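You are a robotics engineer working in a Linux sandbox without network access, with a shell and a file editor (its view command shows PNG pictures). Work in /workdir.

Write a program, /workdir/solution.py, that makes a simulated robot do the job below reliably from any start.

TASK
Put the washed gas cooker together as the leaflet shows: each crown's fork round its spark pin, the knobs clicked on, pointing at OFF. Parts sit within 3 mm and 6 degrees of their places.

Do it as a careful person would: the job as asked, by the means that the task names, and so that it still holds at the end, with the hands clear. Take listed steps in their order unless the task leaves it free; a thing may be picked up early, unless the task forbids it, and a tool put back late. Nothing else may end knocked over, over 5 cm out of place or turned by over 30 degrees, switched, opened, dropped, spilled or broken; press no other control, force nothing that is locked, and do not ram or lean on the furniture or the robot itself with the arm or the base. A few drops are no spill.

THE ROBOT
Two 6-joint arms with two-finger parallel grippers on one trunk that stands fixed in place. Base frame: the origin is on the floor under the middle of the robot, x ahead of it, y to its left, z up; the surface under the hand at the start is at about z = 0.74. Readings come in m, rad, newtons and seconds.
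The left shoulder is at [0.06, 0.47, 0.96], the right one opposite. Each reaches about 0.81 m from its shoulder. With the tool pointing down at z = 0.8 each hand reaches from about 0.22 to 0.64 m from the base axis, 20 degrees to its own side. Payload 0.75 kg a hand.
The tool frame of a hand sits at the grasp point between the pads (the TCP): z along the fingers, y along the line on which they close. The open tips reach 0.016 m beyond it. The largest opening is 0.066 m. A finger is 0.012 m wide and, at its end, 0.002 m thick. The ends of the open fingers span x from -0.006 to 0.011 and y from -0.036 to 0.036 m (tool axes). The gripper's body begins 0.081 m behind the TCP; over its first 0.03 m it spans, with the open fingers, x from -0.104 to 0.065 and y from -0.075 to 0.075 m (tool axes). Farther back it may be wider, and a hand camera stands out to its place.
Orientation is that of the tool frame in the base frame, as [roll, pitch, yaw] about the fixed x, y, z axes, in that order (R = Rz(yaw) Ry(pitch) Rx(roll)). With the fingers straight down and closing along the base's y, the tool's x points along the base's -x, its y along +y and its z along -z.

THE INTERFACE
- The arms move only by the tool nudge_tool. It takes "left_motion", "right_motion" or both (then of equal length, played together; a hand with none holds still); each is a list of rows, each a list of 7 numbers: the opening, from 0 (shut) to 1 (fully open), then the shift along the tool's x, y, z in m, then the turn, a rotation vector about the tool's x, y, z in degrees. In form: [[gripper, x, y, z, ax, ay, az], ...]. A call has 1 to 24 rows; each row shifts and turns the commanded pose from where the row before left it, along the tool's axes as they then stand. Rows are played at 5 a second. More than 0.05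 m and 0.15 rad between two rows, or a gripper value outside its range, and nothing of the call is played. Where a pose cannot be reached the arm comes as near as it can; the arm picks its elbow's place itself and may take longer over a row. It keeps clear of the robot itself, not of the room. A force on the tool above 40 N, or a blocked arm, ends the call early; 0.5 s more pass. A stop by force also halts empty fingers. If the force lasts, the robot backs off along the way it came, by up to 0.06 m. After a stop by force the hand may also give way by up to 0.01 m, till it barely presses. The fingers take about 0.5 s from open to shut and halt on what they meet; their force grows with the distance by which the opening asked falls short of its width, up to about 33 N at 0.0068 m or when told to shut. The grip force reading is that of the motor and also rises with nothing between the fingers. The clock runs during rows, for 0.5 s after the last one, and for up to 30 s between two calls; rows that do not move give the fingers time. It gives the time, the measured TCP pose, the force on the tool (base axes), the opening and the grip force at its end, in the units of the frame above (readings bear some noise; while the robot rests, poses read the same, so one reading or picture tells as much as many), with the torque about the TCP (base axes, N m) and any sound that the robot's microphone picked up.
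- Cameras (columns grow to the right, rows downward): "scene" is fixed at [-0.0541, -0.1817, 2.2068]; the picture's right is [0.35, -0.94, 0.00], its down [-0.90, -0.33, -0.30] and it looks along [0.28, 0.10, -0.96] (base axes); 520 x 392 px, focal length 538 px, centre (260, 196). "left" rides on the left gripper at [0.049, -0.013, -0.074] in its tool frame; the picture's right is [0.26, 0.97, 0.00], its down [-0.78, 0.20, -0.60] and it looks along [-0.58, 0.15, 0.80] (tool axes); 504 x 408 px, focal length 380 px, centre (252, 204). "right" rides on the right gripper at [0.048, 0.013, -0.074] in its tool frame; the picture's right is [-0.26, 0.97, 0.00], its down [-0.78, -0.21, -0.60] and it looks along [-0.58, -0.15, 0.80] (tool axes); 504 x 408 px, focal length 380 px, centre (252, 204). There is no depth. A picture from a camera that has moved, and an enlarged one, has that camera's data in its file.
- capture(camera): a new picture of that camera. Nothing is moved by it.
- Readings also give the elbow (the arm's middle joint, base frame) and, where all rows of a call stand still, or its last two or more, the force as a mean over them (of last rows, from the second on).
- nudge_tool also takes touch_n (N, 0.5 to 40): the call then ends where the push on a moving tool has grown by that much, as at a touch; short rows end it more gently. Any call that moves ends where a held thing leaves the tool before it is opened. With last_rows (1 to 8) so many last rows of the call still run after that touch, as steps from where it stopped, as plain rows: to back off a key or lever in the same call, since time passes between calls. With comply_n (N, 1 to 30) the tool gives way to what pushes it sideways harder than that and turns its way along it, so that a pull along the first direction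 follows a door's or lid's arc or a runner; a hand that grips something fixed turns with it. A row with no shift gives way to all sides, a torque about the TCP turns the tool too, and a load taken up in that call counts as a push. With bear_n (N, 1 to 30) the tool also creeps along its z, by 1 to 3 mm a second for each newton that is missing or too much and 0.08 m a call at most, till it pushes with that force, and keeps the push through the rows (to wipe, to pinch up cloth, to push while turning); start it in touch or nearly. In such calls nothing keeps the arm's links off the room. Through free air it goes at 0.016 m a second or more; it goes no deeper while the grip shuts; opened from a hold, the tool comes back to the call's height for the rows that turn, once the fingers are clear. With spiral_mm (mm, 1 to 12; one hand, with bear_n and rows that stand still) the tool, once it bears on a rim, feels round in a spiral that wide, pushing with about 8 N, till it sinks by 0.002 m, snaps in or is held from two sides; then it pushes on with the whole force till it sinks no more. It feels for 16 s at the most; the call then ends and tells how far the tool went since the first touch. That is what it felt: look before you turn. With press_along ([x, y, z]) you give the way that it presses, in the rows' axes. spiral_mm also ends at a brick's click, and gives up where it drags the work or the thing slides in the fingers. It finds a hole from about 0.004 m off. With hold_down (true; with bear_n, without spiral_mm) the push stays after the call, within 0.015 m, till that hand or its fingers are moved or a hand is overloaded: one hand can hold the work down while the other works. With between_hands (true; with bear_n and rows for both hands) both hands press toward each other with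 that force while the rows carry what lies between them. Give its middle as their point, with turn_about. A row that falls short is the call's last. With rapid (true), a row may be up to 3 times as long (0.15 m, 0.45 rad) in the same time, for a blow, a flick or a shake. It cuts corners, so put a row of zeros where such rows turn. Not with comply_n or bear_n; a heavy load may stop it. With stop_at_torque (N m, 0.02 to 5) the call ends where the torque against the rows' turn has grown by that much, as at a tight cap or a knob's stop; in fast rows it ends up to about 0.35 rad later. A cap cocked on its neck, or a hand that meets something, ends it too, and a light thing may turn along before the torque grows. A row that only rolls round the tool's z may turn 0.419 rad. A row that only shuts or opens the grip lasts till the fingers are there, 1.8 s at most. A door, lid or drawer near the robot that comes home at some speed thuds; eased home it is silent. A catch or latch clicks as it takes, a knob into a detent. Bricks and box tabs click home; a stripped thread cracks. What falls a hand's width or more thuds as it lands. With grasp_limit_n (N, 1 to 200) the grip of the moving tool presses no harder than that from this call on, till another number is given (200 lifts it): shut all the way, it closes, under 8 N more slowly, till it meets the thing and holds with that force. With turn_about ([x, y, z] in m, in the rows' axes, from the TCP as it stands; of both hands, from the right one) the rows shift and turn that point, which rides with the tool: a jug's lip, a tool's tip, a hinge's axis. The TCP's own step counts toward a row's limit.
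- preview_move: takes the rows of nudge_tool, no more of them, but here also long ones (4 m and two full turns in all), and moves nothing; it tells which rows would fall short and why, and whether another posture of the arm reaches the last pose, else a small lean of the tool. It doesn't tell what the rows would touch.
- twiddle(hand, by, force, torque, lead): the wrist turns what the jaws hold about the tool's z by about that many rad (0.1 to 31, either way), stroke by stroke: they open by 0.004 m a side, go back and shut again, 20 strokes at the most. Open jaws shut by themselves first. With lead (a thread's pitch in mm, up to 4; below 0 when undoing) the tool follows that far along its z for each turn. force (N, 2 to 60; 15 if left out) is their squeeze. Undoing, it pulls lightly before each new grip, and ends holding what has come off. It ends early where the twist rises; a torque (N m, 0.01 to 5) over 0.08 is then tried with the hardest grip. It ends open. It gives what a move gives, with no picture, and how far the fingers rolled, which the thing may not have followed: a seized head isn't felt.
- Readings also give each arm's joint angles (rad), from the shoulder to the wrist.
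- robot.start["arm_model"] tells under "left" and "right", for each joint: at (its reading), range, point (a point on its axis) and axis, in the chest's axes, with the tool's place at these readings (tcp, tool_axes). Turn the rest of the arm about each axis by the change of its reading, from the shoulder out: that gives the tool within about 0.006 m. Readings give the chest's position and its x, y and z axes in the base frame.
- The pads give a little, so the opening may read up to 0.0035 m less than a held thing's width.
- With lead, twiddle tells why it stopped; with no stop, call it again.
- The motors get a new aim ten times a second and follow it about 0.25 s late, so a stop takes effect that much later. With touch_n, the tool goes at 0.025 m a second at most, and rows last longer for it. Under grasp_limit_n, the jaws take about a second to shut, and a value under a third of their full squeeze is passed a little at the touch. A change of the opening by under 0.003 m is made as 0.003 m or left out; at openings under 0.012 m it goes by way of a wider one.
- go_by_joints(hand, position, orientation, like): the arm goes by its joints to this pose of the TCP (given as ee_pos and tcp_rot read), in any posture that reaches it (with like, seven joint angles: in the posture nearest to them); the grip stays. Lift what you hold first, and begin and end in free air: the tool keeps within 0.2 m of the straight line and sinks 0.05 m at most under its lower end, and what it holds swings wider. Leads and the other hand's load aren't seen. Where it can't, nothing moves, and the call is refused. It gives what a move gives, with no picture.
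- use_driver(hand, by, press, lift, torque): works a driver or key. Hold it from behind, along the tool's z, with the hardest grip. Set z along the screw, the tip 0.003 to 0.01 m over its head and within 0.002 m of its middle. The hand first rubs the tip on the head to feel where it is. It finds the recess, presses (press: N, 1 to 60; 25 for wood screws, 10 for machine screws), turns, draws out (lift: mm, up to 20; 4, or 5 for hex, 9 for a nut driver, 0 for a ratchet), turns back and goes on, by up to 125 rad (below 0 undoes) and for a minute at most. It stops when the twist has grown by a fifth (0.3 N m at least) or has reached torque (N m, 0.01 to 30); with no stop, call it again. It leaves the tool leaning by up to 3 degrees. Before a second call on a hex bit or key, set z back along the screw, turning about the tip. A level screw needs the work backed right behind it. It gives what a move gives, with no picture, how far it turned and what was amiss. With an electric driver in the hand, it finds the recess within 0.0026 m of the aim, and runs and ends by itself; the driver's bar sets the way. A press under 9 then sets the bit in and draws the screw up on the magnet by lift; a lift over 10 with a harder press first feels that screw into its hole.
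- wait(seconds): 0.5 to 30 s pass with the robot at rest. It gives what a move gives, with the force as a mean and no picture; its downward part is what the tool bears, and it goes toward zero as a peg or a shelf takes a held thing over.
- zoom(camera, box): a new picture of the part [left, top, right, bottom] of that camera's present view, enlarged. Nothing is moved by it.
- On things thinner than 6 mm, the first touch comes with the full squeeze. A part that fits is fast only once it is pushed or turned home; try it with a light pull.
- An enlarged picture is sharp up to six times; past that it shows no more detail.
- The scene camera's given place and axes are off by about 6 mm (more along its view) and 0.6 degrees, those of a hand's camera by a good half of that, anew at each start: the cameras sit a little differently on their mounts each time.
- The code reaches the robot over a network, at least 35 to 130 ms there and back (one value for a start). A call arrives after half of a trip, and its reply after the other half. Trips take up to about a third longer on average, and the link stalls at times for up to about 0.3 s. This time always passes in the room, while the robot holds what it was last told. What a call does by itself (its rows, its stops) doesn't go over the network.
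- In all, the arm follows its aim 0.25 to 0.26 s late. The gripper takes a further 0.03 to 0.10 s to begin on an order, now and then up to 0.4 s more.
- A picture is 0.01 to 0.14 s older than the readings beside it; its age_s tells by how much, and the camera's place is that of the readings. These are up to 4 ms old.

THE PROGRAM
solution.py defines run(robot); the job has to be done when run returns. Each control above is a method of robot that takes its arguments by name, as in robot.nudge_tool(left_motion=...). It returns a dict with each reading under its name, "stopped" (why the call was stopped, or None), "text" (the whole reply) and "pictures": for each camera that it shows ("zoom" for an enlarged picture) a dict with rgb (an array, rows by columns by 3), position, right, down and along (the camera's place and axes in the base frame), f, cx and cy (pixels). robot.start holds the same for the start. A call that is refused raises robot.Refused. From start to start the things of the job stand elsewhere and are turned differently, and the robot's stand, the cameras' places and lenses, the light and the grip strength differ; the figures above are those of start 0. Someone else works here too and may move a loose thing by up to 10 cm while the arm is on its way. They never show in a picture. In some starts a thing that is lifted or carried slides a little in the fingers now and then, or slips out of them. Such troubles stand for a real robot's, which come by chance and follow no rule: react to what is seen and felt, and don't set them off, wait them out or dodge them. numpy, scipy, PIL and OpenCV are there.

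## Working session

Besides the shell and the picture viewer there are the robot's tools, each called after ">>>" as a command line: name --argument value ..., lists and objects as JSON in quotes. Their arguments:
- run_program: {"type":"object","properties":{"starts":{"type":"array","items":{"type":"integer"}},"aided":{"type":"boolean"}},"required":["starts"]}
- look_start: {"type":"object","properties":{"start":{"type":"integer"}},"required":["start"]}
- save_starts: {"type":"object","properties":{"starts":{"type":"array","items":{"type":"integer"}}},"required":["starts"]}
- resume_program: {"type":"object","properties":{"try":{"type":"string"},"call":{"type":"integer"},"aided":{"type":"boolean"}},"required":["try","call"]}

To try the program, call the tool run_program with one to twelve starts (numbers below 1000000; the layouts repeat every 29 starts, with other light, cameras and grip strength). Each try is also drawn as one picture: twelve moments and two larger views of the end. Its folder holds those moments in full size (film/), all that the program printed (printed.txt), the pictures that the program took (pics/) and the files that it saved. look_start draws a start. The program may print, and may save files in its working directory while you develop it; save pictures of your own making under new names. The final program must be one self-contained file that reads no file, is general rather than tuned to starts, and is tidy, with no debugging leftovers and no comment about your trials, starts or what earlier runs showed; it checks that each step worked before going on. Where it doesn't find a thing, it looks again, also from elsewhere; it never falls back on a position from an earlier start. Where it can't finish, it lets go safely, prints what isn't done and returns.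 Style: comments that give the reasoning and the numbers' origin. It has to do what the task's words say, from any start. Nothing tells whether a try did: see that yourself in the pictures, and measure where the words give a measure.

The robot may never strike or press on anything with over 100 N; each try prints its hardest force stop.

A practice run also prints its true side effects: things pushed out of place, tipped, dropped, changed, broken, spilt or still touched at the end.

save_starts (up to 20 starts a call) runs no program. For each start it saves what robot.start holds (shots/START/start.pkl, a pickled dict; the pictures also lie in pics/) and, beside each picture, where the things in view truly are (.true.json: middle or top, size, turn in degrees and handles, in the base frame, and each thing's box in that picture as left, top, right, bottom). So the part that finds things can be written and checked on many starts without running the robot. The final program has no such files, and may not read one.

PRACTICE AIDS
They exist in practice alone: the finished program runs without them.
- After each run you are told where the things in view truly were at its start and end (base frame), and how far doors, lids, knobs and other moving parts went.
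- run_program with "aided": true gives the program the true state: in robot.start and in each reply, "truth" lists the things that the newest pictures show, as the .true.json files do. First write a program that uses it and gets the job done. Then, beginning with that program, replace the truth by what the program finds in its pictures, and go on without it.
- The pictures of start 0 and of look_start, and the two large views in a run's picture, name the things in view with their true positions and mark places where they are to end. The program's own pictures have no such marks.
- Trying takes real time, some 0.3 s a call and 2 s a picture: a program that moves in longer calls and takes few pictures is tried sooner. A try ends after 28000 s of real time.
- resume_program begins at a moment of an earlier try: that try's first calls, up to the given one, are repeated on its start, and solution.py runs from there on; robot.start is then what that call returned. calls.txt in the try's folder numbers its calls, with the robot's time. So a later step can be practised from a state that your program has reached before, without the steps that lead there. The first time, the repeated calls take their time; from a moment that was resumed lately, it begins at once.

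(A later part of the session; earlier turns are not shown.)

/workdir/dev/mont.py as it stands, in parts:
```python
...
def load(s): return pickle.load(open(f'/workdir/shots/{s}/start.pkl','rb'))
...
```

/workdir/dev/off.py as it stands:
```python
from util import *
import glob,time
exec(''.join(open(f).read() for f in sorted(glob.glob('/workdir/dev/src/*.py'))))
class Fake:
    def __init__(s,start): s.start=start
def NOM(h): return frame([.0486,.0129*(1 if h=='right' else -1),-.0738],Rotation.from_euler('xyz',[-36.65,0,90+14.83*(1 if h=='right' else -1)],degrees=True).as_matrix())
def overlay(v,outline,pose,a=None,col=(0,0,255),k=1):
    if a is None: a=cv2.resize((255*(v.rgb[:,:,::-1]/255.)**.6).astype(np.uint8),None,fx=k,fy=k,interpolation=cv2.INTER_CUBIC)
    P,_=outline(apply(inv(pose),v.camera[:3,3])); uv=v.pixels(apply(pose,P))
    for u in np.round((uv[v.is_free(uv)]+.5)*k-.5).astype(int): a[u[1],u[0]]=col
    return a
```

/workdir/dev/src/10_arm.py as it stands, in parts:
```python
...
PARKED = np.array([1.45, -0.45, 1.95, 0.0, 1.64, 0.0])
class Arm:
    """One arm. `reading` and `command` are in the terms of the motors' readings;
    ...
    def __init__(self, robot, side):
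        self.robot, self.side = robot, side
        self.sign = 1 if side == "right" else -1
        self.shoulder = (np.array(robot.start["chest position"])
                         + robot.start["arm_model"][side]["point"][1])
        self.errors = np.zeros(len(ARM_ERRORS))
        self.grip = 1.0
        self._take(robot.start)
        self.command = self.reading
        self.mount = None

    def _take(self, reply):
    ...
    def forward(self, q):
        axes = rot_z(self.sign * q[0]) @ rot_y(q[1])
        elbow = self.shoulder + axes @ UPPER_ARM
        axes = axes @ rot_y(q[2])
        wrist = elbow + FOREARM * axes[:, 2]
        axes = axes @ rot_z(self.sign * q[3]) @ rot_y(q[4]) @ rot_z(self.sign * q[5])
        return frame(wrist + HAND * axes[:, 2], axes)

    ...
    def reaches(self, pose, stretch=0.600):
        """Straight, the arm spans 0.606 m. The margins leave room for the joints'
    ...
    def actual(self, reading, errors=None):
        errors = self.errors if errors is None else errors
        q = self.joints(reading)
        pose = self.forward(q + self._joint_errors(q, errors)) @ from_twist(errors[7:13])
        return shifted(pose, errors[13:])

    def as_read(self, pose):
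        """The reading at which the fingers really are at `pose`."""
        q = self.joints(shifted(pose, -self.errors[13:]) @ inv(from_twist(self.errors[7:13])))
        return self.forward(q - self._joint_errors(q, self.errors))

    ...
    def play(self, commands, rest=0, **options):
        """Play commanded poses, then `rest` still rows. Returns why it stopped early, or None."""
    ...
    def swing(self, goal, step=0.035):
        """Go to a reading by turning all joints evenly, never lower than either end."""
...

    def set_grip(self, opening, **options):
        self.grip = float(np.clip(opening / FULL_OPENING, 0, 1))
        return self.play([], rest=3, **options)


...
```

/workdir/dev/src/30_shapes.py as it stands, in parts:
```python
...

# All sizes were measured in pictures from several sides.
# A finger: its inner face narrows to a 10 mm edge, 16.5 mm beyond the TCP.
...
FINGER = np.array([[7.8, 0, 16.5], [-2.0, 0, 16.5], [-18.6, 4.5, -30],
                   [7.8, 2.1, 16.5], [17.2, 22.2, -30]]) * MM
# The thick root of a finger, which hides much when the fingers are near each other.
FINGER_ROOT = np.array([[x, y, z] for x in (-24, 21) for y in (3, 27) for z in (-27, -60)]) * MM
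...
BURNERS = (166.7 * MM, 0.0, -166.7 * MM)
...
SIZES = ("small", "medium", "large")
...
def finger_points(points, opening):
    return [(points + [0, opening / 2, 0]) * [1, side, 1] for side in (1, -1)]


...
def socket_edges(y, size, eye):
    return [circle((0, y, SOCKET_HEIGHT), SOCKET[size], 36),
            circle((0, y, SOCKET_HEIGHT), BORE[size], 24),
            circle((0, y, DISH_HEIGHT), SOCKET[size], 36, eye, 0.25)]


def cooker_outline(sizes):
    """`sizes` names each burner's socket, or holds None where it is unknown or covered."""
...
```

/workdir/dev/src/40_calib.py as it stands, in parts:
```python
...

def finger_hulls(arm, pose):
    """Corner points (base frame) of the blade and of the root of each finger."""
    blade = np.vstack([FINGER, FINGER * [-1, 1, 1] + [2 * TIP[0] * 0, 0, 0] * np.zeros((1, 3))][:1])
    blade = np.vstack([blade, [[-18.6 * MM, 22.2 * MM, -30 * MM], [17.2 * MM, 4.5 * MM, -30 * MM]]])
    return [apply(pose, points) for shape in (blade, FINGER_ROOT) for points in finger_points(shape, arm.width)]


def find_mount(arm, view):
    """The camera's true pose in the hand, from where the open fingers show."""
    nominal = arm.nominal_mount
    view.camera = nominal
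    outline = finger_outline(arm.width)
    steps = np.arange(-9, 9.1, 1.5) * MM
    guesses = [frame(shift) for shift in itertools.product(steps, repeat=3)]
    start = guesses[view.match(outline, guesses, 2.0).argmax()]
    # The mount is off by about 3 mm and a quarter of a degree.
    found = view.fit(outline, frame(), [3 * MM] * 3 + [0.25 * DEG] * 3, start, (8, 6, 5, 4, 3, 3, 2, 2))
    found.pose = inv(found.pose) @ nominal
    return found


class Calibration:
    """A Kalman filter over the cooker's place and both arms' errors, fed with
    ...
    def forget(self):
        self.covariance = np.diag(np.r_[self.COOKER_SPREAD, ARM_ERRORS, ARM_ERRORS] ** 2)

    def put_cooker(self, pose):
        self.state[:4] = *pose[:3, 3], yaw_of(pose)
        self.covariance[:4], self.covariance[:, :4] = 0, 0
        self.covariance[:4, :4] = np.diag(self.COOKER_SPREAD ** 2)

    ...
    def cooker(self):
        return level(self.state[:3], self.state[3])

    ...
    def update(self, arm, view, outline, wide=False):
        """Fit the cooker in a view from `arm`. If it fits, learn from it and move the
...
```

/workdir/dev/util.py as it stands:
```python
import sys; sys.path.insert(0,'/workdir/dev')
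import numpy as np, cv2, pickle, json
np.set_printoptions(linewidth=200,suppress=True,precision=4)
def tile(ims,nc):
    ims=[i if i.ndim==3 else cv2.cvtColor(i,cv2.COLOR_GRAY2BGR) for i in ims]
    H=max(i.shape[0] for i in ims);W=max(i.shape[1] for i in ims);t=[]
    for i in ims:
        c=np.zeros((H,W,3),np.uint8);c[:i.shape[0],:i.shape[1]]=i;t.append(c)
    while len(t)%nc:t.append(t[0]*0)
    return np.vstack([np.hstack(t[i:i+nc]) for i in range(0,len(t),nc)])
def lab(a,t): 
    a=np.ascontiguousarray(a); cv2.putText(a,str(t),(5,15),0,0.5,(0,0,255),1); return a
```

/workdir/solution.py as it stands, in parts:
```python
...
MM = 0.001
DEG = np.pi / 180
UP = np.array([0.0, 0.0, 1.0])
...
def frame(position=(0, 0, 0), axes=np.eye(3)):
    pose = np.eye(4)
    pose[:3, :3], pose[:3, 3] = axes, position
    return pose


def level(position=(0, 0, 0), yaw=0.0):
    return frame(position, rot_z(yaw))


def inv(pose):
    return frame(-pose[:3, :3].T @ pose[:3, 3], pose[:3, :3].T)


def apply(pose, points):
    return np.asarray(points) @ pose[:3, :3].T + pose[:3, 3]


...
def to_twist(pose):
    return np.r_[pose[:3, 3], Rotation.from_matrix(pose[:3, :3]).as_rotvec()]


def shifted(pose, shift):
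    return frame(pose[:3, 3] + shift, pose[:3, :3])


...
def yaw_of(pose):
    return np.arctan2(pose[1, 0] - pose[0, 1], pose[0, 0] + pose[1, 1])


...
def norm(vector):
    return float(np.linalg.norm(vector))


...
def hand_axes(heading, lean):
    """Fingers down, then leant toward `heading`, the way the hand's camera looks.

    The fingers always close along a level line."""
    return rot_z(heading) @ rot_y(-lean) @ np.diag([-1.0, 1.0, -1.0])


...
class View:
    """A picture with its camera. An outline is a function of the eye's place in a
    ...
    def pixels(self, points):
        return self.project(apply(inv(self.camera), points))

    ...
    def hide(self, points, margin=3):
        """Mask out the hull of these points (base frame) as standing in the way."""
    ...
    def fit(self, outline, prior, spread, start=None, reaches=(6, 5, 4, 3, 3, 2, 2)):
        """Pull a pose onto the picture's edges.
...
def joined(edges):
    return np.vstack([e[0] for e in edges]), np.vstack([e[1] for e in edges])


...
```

View /workdir/dev/a.png

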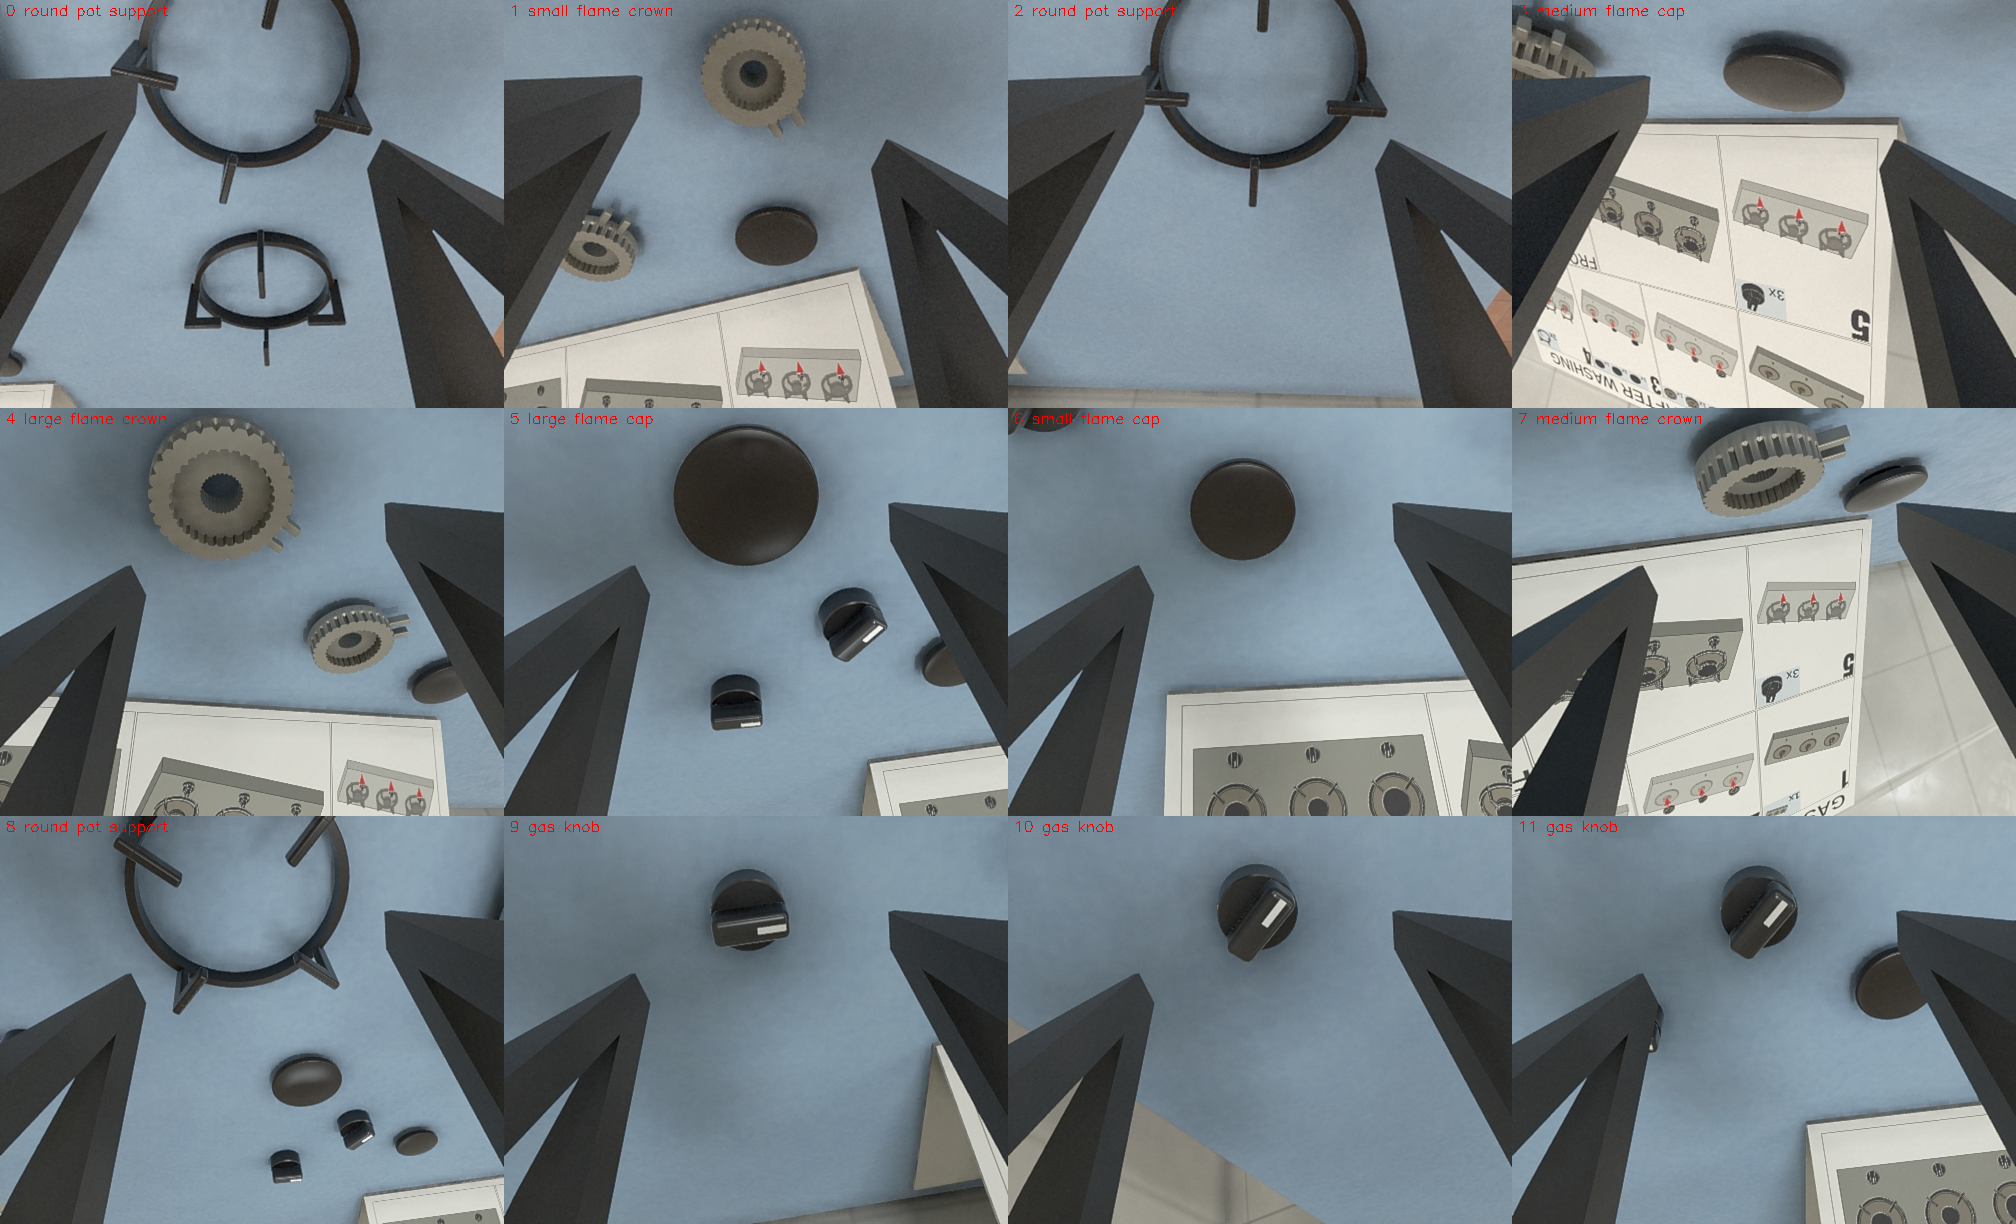

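```bash
cd /workdir; cat > dev/t13.py <<'E'
from off import *
log,shots=pickle.load(open('runs/005_start0/log.pkl','rb'))
print(type(shots),len(shots)); print(shots[71].keys() if isinstance(shots[71],dict) else [type(x) for x in shots[71]])
E
python dev/t13.py; ls runs/005_start0/pics | tail -30; cat dev/e3.py | head -80
```

```text
<class 'list'> 74
dict_keys(['cam', 'pic', 'tag', 'r', 'truth', 'cmd'])
188_left.json
188_left.png
193_left.json
193_left.png
197_left.json
197_left.png
200_left.json
200_left.png
205_left.json
205_left.png
209_left.json
209_left.png
213_left.json
213_left.png
218_left.json
218_left.png
222_left.json
222_left.png
226_left.json
226_left.png
231_left.json
231_left.png
235_left.json
235_left.png
240_right.json
240_right.png
244_right.json
244_right.png
249_right.json
249_right.png
def run(robot):
    D=Dev(robot); rng=np.random.default_rng(0)
    def park(h): return fk(h,np.array([1.45,-0.45,1.95,0,1.64,0]))
    for h in SH: D.move(h,park(h))
    D.shot('scene',tag='all')
    for h,sg in(('right',-1),):
      for base in [down([0.38,0.16*sg,0.88],0),down([0.38,0.0,0.88],0,10)]:
        q=ik(h,base); D.move(h,base)
        for j in range(6):
            st=[.003,.006,.006,.004,.005,.004][j]; out=[]
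            for k in list(range(1,7))+list(range(5,-7,-1))+list(range(-5,1)):
                q2=q.copy(); q2[j]+=k*st; r=D.move(h,fk(h,q2)); out.append(f"{k*st*1000:.0f}:{(joints(r,h)-q)[j]*1000:.0f}")
            print(j,' '.join(out),np.round(1000*(joints(r,h)-q)))
    h='right'
    for g in(1,0.7,0.4,0.15,0):
        D.move(h,down([0.30,-0.08,0.87],0),g=g,hold=2); D.shot(h,tag='fing'); print(g,D.r[h+'_width'],D.r[h+'_grasp_force'])
    for rep in range(2):
        D.move(h,down([0.29,-0.08,0.83],0),g=0); print('hover',D.r[h+'_ee_pos'],D.r[h+'_contact_force'])
        r=robot.nudge_tool(right_motion=[[0,0,0,0.004,0,0,0]]*12,touch_n=[6,12][rep]); print(r['stopped'],r[h+'_ee_pos'],r[h+'_contact_force'],r['time']); print(r['text'][:300])
        for i in range(6):
            r=robot.nudge_tool(right_motion=[[0,0,0,-0.005,0,0,0]]); print('  up',r[h+'_ee_pos'],r[h+'_contact_force'])
        D.cmd[h]=pose(r,h)
    D.move(h,down([0.29,-0.08,0.83],0),g=0);print('hover',D.r[h+'_ee_pos'],D.r[h+'_contact_force'])
    r=robot.nudge_tool(right_motion=[[0,0,0,0.0,0,0,0]]*10,bear_n=8); print(r['stopped'],r[h+'_ee_pos'],r[h+'_contact_force'],r['time']); print(r['text'][:300],r['text'][-400:])
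    r=robot.nudge_tool(right_motion=[[0,0,0,0.0,0,0,0]]*10,bear_n=8); print(r['stopped'],r[h+'_ee_pos'],r[h+'_contact_force'],r['time'])
    for i in range(6):
        r=robot.nudge_tool(right_motion=[[0,0,0,-0.005,0,0,0]]); print('  up',r[h+'_ee_pos'],r[h+'_contact_force'])
    D.cmd[h]=pose(r,h)
    D.move(h,down([0.33,-0.12,0.95],0),g=1)
    h='left'
    for g in(1,0.7,0.4,0.15,0):
        D.move(h,down([0.30,0.1,0.87],0),g=g,hold=2); D.shot(h,tag='fing'); print(g,D.r[h+'_width'],D.r[h+'_grasp_force'])
    D.move('left',down([0.35,0.3,1.0],-90,30),g=1);D.move('left',down([0.35,0.2,1.05],-90,45),g=1)
    D.shot('left',tag='hand')
    D.move('right',down([0.33,-0.12,0.95],90),g=1)
    D.shot('left',tag='hand')
    D.save()
```

```bash
cd /workdir; cat > dev/t13.py <<'E'
from off import *
log,shots=pickle.load(open('runs/005_start0/log.pkl','rb'))
ims=[cv2.resize((255*(shots[i]['pic']['rgb'][:,:,::-1]/255.)**.6).astype(np.uint8),None,fx=2,fy=2,interpolation=cv2.INTER_CUBIC) for i in(70,71,72,73)]
cv2.imwrite('dev/a.png',tile(ims,2))
E
python dev/t13.py
```

```text
(no output)
```

View /workdir/dev/a.png

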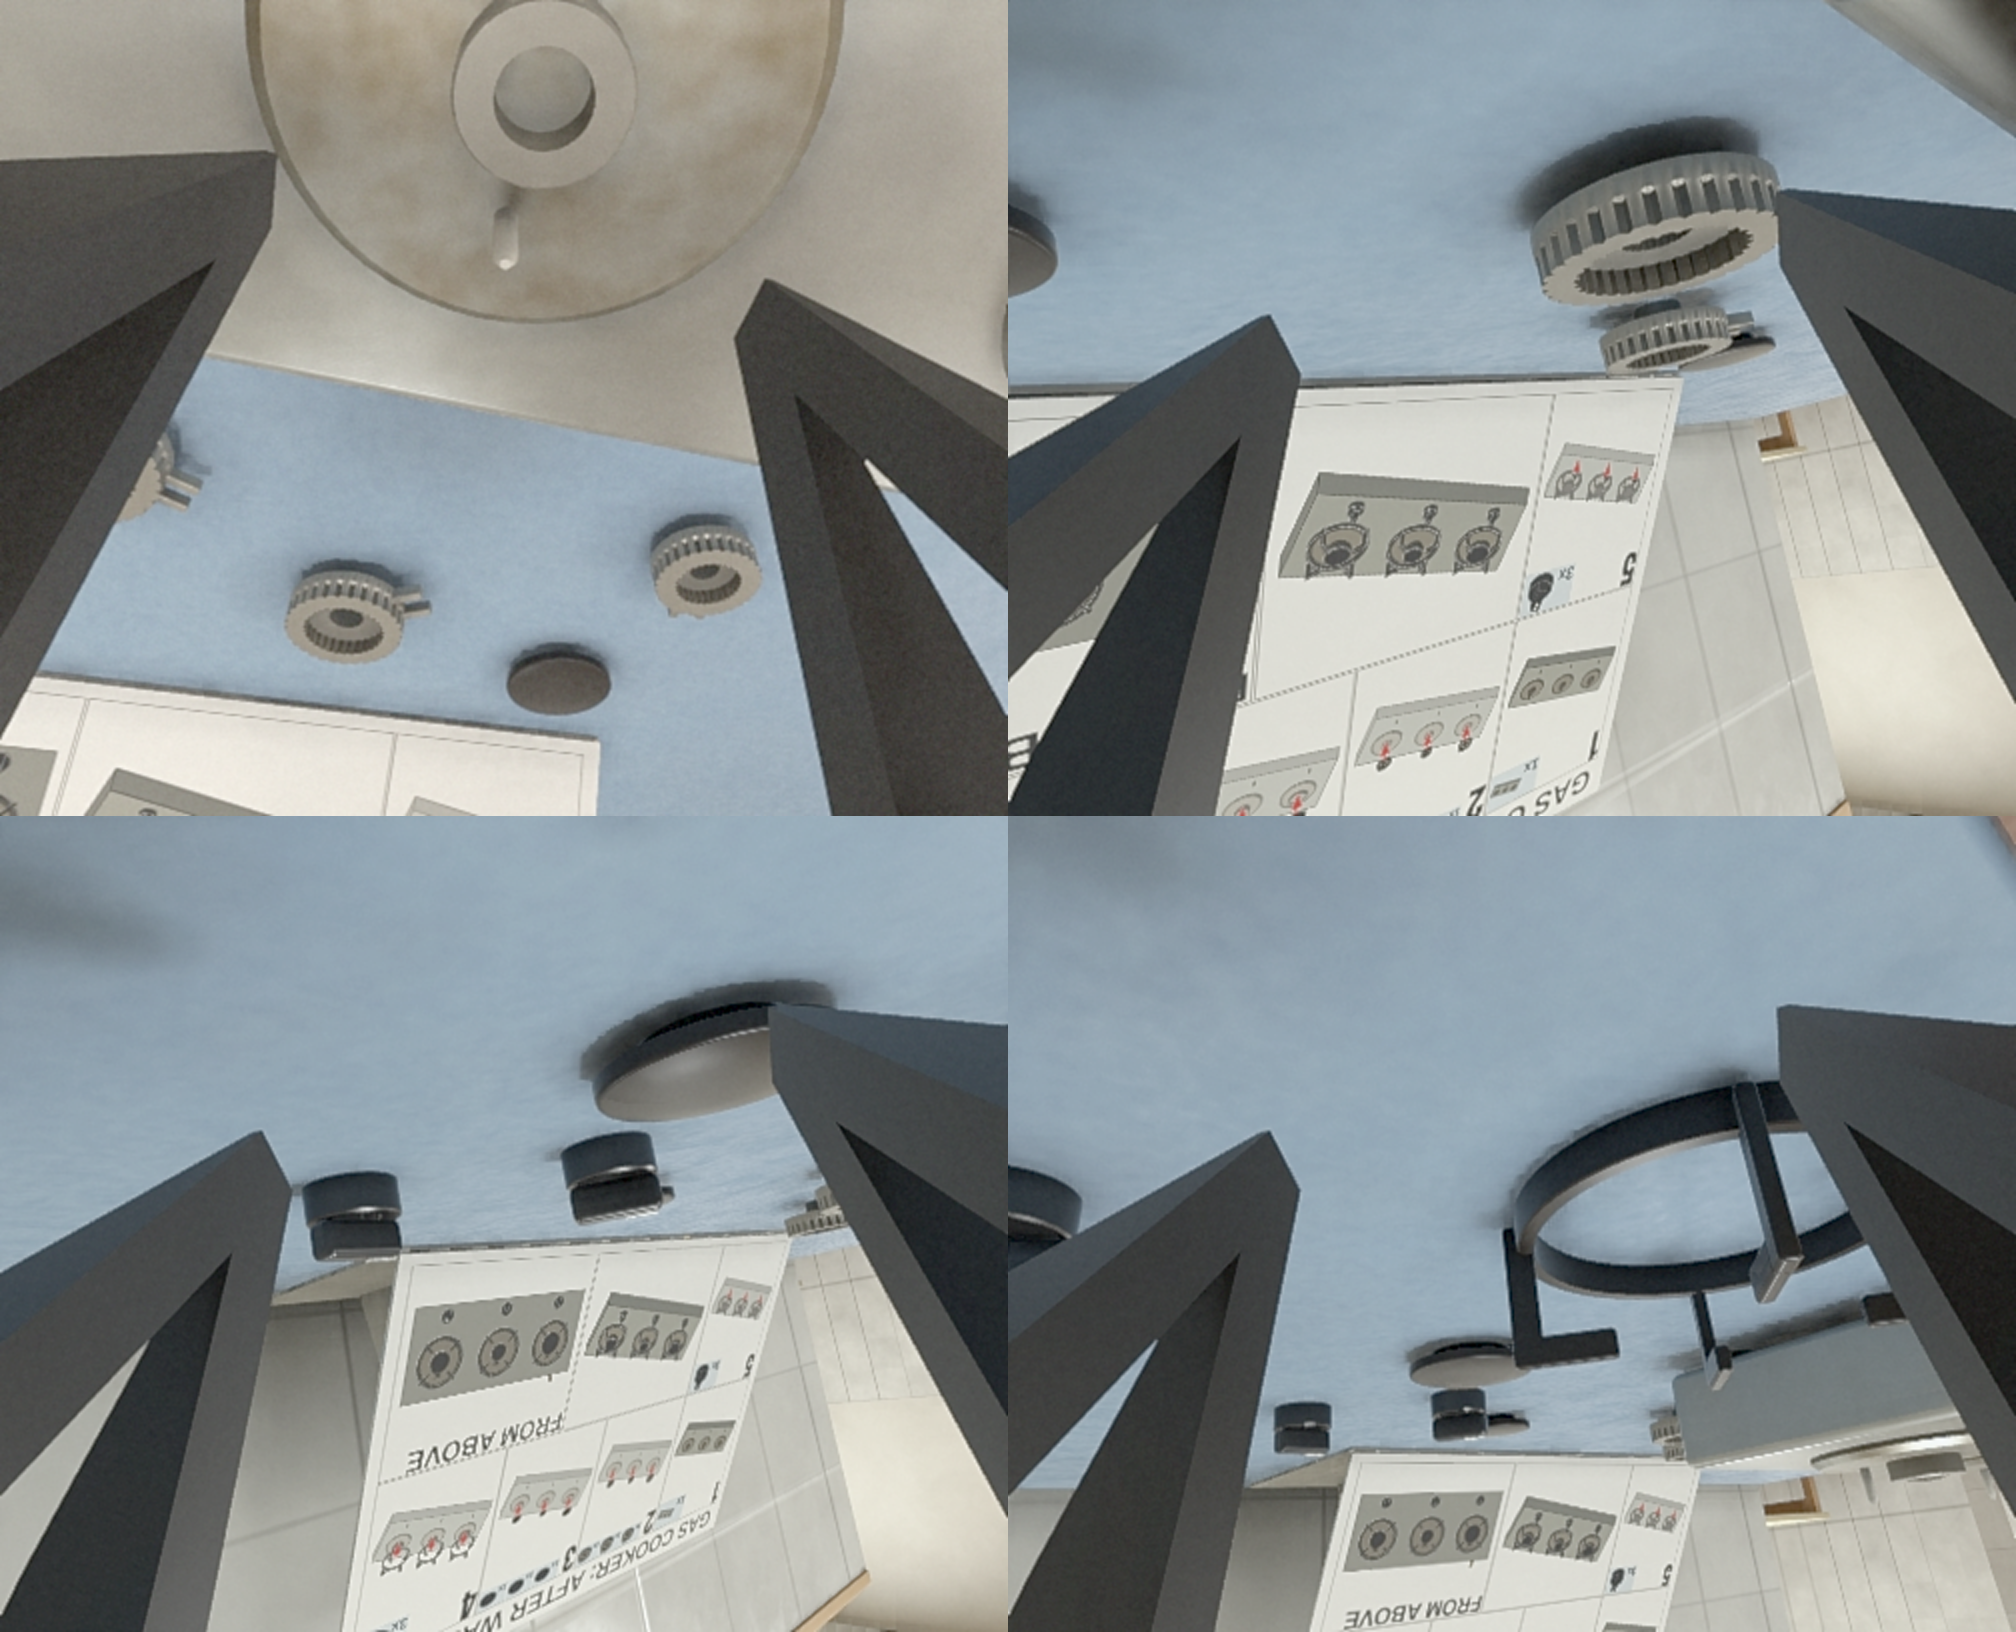

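```bash
cd /workdir; python - <<'E'
import re
p='dev/src/40_calib.py'; s=open(p).read()
a=s.index('def finger_hulls'); b=s.index('def find_mount')
s=s[:a]+s[b:]
s=s.replace('''    nominal = arm.nominal_mount
    view.camera = nominal
''','''    view.camera = arm.nominal_mount
''').replace("found.pose = inv(found.pose) @ nominal","found.pose = inv(found.pose) @ arm.nominal_mount")
open(p,'w').write(s)
p='dev/src/30_shapes.py'; s=open(p).read()
s=s.replace('''# The thick root of a finger''','''FINGER_BLADE = np.vstack([FINGER, np.array([[-18.6, 22.2, -30], [17.2, 4.5, -30]]) * MM])
# The thick root of a finger''')
open(p,'w').write(s)
p='dev/src/10_arm.py'; s=open(p).read()
s=s.replace('''        self.mount = None
''','''        # The camera's pose in the hand: as stated, and as it turns out to be.
        self.nominal_mount = inv(self.reading) @ View(robot.start["pictures"][side]).given
        self.mount = self.nominal_mount
''')
s=s.replace('''    def set_grip(''','''    def look(self):
        """A picture from this hand, with the fingers masked out."""
        view = View(self.robot.capture(camera=self.side)["pictures"][self.side])
        view.reading = view.given @ inv(self.nominal_mount)
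        view.camera = self.mount
        for shape in (FINGER_BLADE, FINGER_ROOT):
            for points in finger_points(shape, self.width):
                view.hide(points)
        view.camera = self.actual(view.reading) @ self.mount
        return view

    def set_grip(''')
open(p,'w').write(s)
E
cat > dev/lib7.py <<'E'
import pickle
def dev_calibrate(robot):
    arms=[Arm(robot,s) for s in('left','right')]
    for a in arms:
        a.play([shifted(a.command,UP*max(0,1.03-a.command[2,3]))]); a.swing(a.forward(PARKED))
    truth=robot.capture(camera='scene')['truth']
    c=[t for t in truth if 'cooker' in t['name']][0]; CK=level(c['centre'][:2]+[.795],(c['yaw']+90)*DEG)@level([.015,0,0])
    cal=Calibration(arms); cal.put_cooker(CK); V=[]
    for a in arms:
        first=True
        for dy,dist,turn,lean in[(.12,.2,0,-10),(.15,.14,0,0),(.15,.14,-80,0),(.15,.14,80,0),(.0,.14,0,20),(.08,.12,-30,0)]:
            P=apply(CK,[-.03,0,0]); P[1]=np.clip(P[1]-a.sign*dy,-.3,.3) ; az=np.arctan2(*(P-a.shoulder)[1::-1])
            for dl in range(0,40,5):
                R=hand_axes(az+turn*DEG*a.sign,(lean+dl)*DEG); M=frame(P-R@[-.3*dist,0,dist-.03],R)
                if a.reaches(M,.59): break
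            else: continue
            a.swing(M)
            if first: a.mount=find_mount(a,View(robot.capture(camera=a.side)['pictures'][a.side])).pose; first=False
            V.append((a,a.look()))
        a.swing(a.forward(PARKED))
    sizes=[None]*3
    for rep in range(2):
        cal.forget(); seen={}
        for a,v in V:
            seen[a]=seen.get(a,0)+1; f=cal.update(a,v,cooker_outline(sizes),wide=rep==0 and seen[a]<=4)
        if rep==0:
            sc=np.array([[sum(v.fit(lambda eye:joined(socket_edges(y,sz,eye)),cal.cooker,[.5*MM]*3+[1e-4]*3,reaches=(3,2,2)).hits for a,v in V) for sz in SIZES] for y in BURNERS])
            sizes=[SIZES[k] for k in max(itertools.permutations(range(3)),key=lambda p:sc[range(3),p].sum())]
    print(sizes,to_twist(inv(CK)@cal.cooker))
    return arms,cal,sizes,truth,CK
E
cat > dev/e7.py <<'E'
def run(robot):
    arms,cal,sizes,truth,CK=dev_calibrate(robot); S=[]
    for t in truth:
        if 'cooker' in t['name']: continue
        P=apply(cal.cooker@inv(CK),np.array(t['centre'])); a=min(arms,key=lambda b:norm(b.shoulder-P))
        if any(s['tag']['name']==t['name'] for s in S): continue
        sup='support' in t['name']; az=np.arctan2(*(P-a.shoulder)[1::-1])
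        for b in arms:
            if b is not a: b.swing(b.forward(PARKED))
        for turn,lean,dist in [(0,0,.07),(-70,0,.07),(70,0,.07),(0,25,.08),(-40,30,.1),(40,30,.1),(0,42,.13)]:
            dist+=.05*sup
            R=hand_axes(az+turn*DEG,lean*DEG); M=frame(P-R@[-.025-.02*sup,0,dist],R)
            if not a.reaches(M) or (M[2,3]<.87 and lean>10 and not sup and 'knob' not in t['name'] and P[1]>-.3 and P[1]<.3): continue
            a.swing(shifted(a.command,UP*max(0,.92-a.command[2,3])));a.swing(a.as_read(shifted(M,UP*max(0,.92-M[2,3])))); a.swing(a.as_read(M)); v=a.look()
            r=t['size'][1]*.62+.012; px=v.pixels(P[None])[0]; rr=v.f*r/norm(v.camera[:3,3]-P)
            box=[max(0,px[0]-rr),max(0,px[1]-rr),min(504,px[0]+rr),min(408,px[1]+rr)]
            z=robot.zoom(camera=a.side,box=[float(b) for b in box])['pictures']['zoom']
            S.append(dict(tag=t,pic=z,camera=v.camera,P=P,mount=a.mount,width=a.width,table=cal.cooker[2,3]-.055,dyaw=yaw_of(cal.cooker@inv(CK))))
        a.swing(shifted(a.command,UP*max(0,.95-a.command[2,3])))
    pickle.dump(S,open('data.pkl','wb'))
E
cat dev/src/*.py dev/lib7.py dev/e7.py > solution.py
```

```text
(no output)
```

>>> run_program --starts '[3,7]' --aided true

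```text
start 3: the program ran to its end; ended at 227 s after 154 calls; force stops 1, the hardest at 40 N; side effects: none; picture: runs/010_start3/film.png
truly, at the start (base frame, m): table-top gas cooker middle [0.392, 0.108, 0.781], turned -90.0 degrees; large flame crown middle [0.591, 0.053, 0.75], turned -73.0 degrees; large flame cap middle [0.613, -0.086, 0.746], turned -177.0 degrees; round pot support middle [0.365, 0.467, 0.763], turned 176.0 degrees; small flame crown middle [0.582, 0.348, 0.75], turned 63.0 degrees; small flame cap middle [0.638, 0.17, 0.746], turned -71.0 degrees; round pot support middle [0.56, 0.509, 0.763], turned 132.0 degrees; medium flame crown middle [0.645, 0.249, 0.75], turned 115.0 degrees; medium flame cap middle [0.562, 0.163, 0.746], turned -105.0 degrees; round pot support middle [0.346, -0.352, 0.763], turned -12.0 degrees; gas knob middle [0.462, -0.224, 0.753], turned 86.0 degrees; gas knob middle [0.385, -0.212, 0.753], turned -45.0 degrees; gas knob middle [0.59, -0.211, 0.753], turned -145.0 degrees
truly, at the end (base frame, m): table-top gas cooker middle [0.392, 0.108, 0.781], turned -90.0 degrees; large flame crown middle [0.591, 0.053, 0.75], turned -73.0 degrees; large flame cap middle [0.613, -0.086, 0.746], turned -177.0 degrees; round pot support middle [0.365, 0.467, 0.763], turned 176.0 degrees; small flame crown middle [0.582, 0.348, 0.75], turned 63.0 degrees; small flame cap middle [0.638, 0.17, 0.746], turned -71.0 degrees; round pot support middle [0.56, 0.509, 0.763], turned 132.0 degrees; medium flame crown middle [0.645, 0.249, 0.75], turned 115.0 degrees; medium flame cap middle [0.562, 0.163, 0.746], turned -105.0 degrees; round pot support middle [0.346, -0.352, 0.763], turned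 -12.0 degrees; gas knob middle [0.462, -0.224, 0.753], turned 86.0 degrees; gas knob middle [0.59, -0.211, 0.753], turned -145.0 degrees
['large', 'small', 'medium'] [-0.01172207  0.00295371  0.00078392  0.          0.          0.00837956]

start 7: the program ran to its end; ended at 229 s after 149 calls; force stops 0; side effects: none; picture: runs/010_start7/film.png
truly, at the start (base frame, m): table-top gas cooker middle [0.366, -0.015, 0.781], turned 94.0 degrees; large flame crown middle [0.617, -0.251, 0.75], turned -176.0 degrees; large flame cap middle [0.48, -0.559, 0.746], turned -10.0 degrees; round pot support middle [0.351, 0.335, 0.763], turned 13.0 degrees; small flame crown middle [0.568, 0.205, 0.75], turned -60.0 degrees; small flame cap middle [0.563, -0.106, 0.746], turned -62.0 degrees; round pot support middle [0.582, 0.38, 0.763], turned -39.0 degrees; medium flame crown middle [0.563, 0.091, 0.75], turned -153.0 degrees; medium flame cap middle [0.555, 0.008, 0.746], turned -99.0 degrees; round pot support middle [0.282, -0.475, 0.763], turned 138.0 degrees; gas knob middle [0.434, -0.347, 0.753], turned -11.0 degrees; gas knob middle [0.463, -0.42, 0.753], turned 100.0 degrees; gas knob middle [0.623, -0.398, 0.753], turned -61.0 degrees
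truly, at the end (base frame, m): table-top gas cooker middle [0.366, -0.015, 0.781], turned 94.0 degrees; large flame crown middle [0.617, -0.251, 0.75], turned -176.0 degrees; round pot support middle [0.351, 0.335, 0.763], turned 13.0 degrees; small flame crown middle [0.568, 0.205, 0.75], turned -60.0 degrees; small flame cap middle [0.563, -0.106, 0.746], turned -62.0 degrees; round pot support middle [0.582, 0.38, 0.763], turned -39.0 degrees; medium flame crown middle [0.563, 0.091, 0.75], turned -153.0 degrees; medium flame cap middle [0.555, 0.008, 0.746], turned -99.0 degrees; round pot support middle [0.282, -0.475, 0.763], turned 138.0 degrees; gas knob middle [0.434, -0.347, 0.753], turned -11.0 degrees; gas knob middle [0.463, -0.42, 0.753], turned 100.0 degrees; gas knob middle [0.623, -0.398, 0.753], turned -61.0 degrees
['large', 'small', 'medium'] [-0.00457594 -0.00290897  0.00334944  0.          0.          0.00048884]
```

```bash
cd /workdir; grep -n -i -B2 -A1 "stop\|force" runs/010_start3/calls.txt | cut -c1-220 | head -20; cat > dev/t14.py <<'E'
from off import *
S=pickle.load(open('runs/010_start3/data.pkl','rb'))+pickle.load(open('runs/010_start7/data.pkl','rb'))
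for i,s in enumerate(S): print(i,s['tag']['name'][:9],s['tag']['name'][-4:],s['pic']['rgb'].shape[:2],round(s['pic']['f']),end=' | ')
idx=[int(a) for a in sys.argv[1:]]
ims=[lab((255*(S[i]['pic']['rgb'][:,:,::-1]/255.)**.6).astype(np.uint8),f"{i} {S[i]['tag']['name']}") for i in idx]
if ims: cv2.imwrite('dev/a.png',tile(ims,4))
E
python dev/t14.py
```

```text
0 round pot port (408, 504) 565 | 1 round pot port (408, 504) 577 | 2 round pot port (408, 504) 544 | 3 round pot port (408, 504) 585 | 4 round pot port (408, 504) 645 | 5 round pot port (408, 504) 647 | 6 small fla rown (408, 504) 783 | 7 small fla rown (408, 504) 772 | 8 small fla rown (408, 504) 792 | 9 small fla rown (408, 504) 817 | 10 small fla rown (408, 504) 877 | 11 small fla rown (408, 504) 905 | 12 medium fl rown (408, 504) 603 | 13 medium fl  cap (408, 504) 808 | 14 medium fl  cap (408, 504) 763 | 15 medium fl  cap (408, 504) 784 | 16 gas knob knob (408, 504) 1017 | 17 gas knob knob (408, 504) 1026 | 18 gas knob knob (408, 504) 1014 | 19 gas knob knob (408, 504) 1202 | 20 gas knob knob (408, 504) 1176 | 21 large fla rown (408, 504) 511 | 22 large fla  cap (408, 504) 658 | 23 large fla  cap (408, 504) 666 | 24 large fla  cap (408, 504) 651 | 25 large fla  cap (408, 504) 778 | 26 large fla  cap (408, 504) 783 | 27 round pot port (408, 504) 552 | 28 round pot port (408, 504) 559 | 29 round pot port (408, 504) 540 | 30 round pot port (408, 504) 587 | 31 round pot port (408, 504) 646 | 32 round pot port (408, 504) 635 | 33 small fla rown (408, 504) 753 | 34 small fla rown (408, 504) 759 | 35 small fla rown (408, 504) 765 | 36 gas knob knob (408, 504) 1009 | 37 gas knob knob (408, 504) 1024 | 38 gas knob knob (408, 504) 1000 | 39 gas knob knob (408, 504) 1177 | 40 gas knob knob (408, 504) 1155 | 
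```

```bash
cd /workdir; head -3 runs/010_start3/calls.txt | cut -c1-200; sed -n '118,154p' runs/010_start3/calls.txt | cut -c1-100 | tr '\n' ';'; python dev/t14.py 0 3 6 8 10 21 12 13 25 16 19 20 >/dev/null
```

```text
1 0.8 s nudge_tool
2 3.9 s nudge_tool
3 4.7 s nudge_tool
118 178.3 s nudge_tool;119 179.8 s nudge_tool;120 179.8 s capture;121 179.8 s zoom;122 181.2 s nudge_tool;123 185.8 s nudge_tool;124 187.1 s nudge_tool;125 187.2 s capture;126 187.2 s zoom;127 188.8 s nudge_tool;128 193.1 s nudge_tool;129 194.1 s nudge_tool;130 197.8 s nudge_tool;131 199.2 s nudge_tool;132 199.2 s capture;133 199.3 s zoom;134 200.7 s nudge_tool;135 203.4 s nudge_tool;136 204.8 s nudge_tool;137 204.8 s capture;138 204.9 s zoom;139 206.2 s nudge_tool;140 210.8 s nudge_tool;141 212.1 s nudge_tool;142 212.2 s capture;143 212.2 s zoom;144 213.6 s nudge_tool;145 217.7 s nudge_tool;146 219.1 s nudge_tool;147 219.1 s capture;148 219.2 s zoom;149 220.6 s nudge_tool;150 223.9 s nudge_tool;151 225.2 s nudge_tool;152 225.3 s capture;153 225.3 s zoom;154 226.9 s nudge_tool;
```

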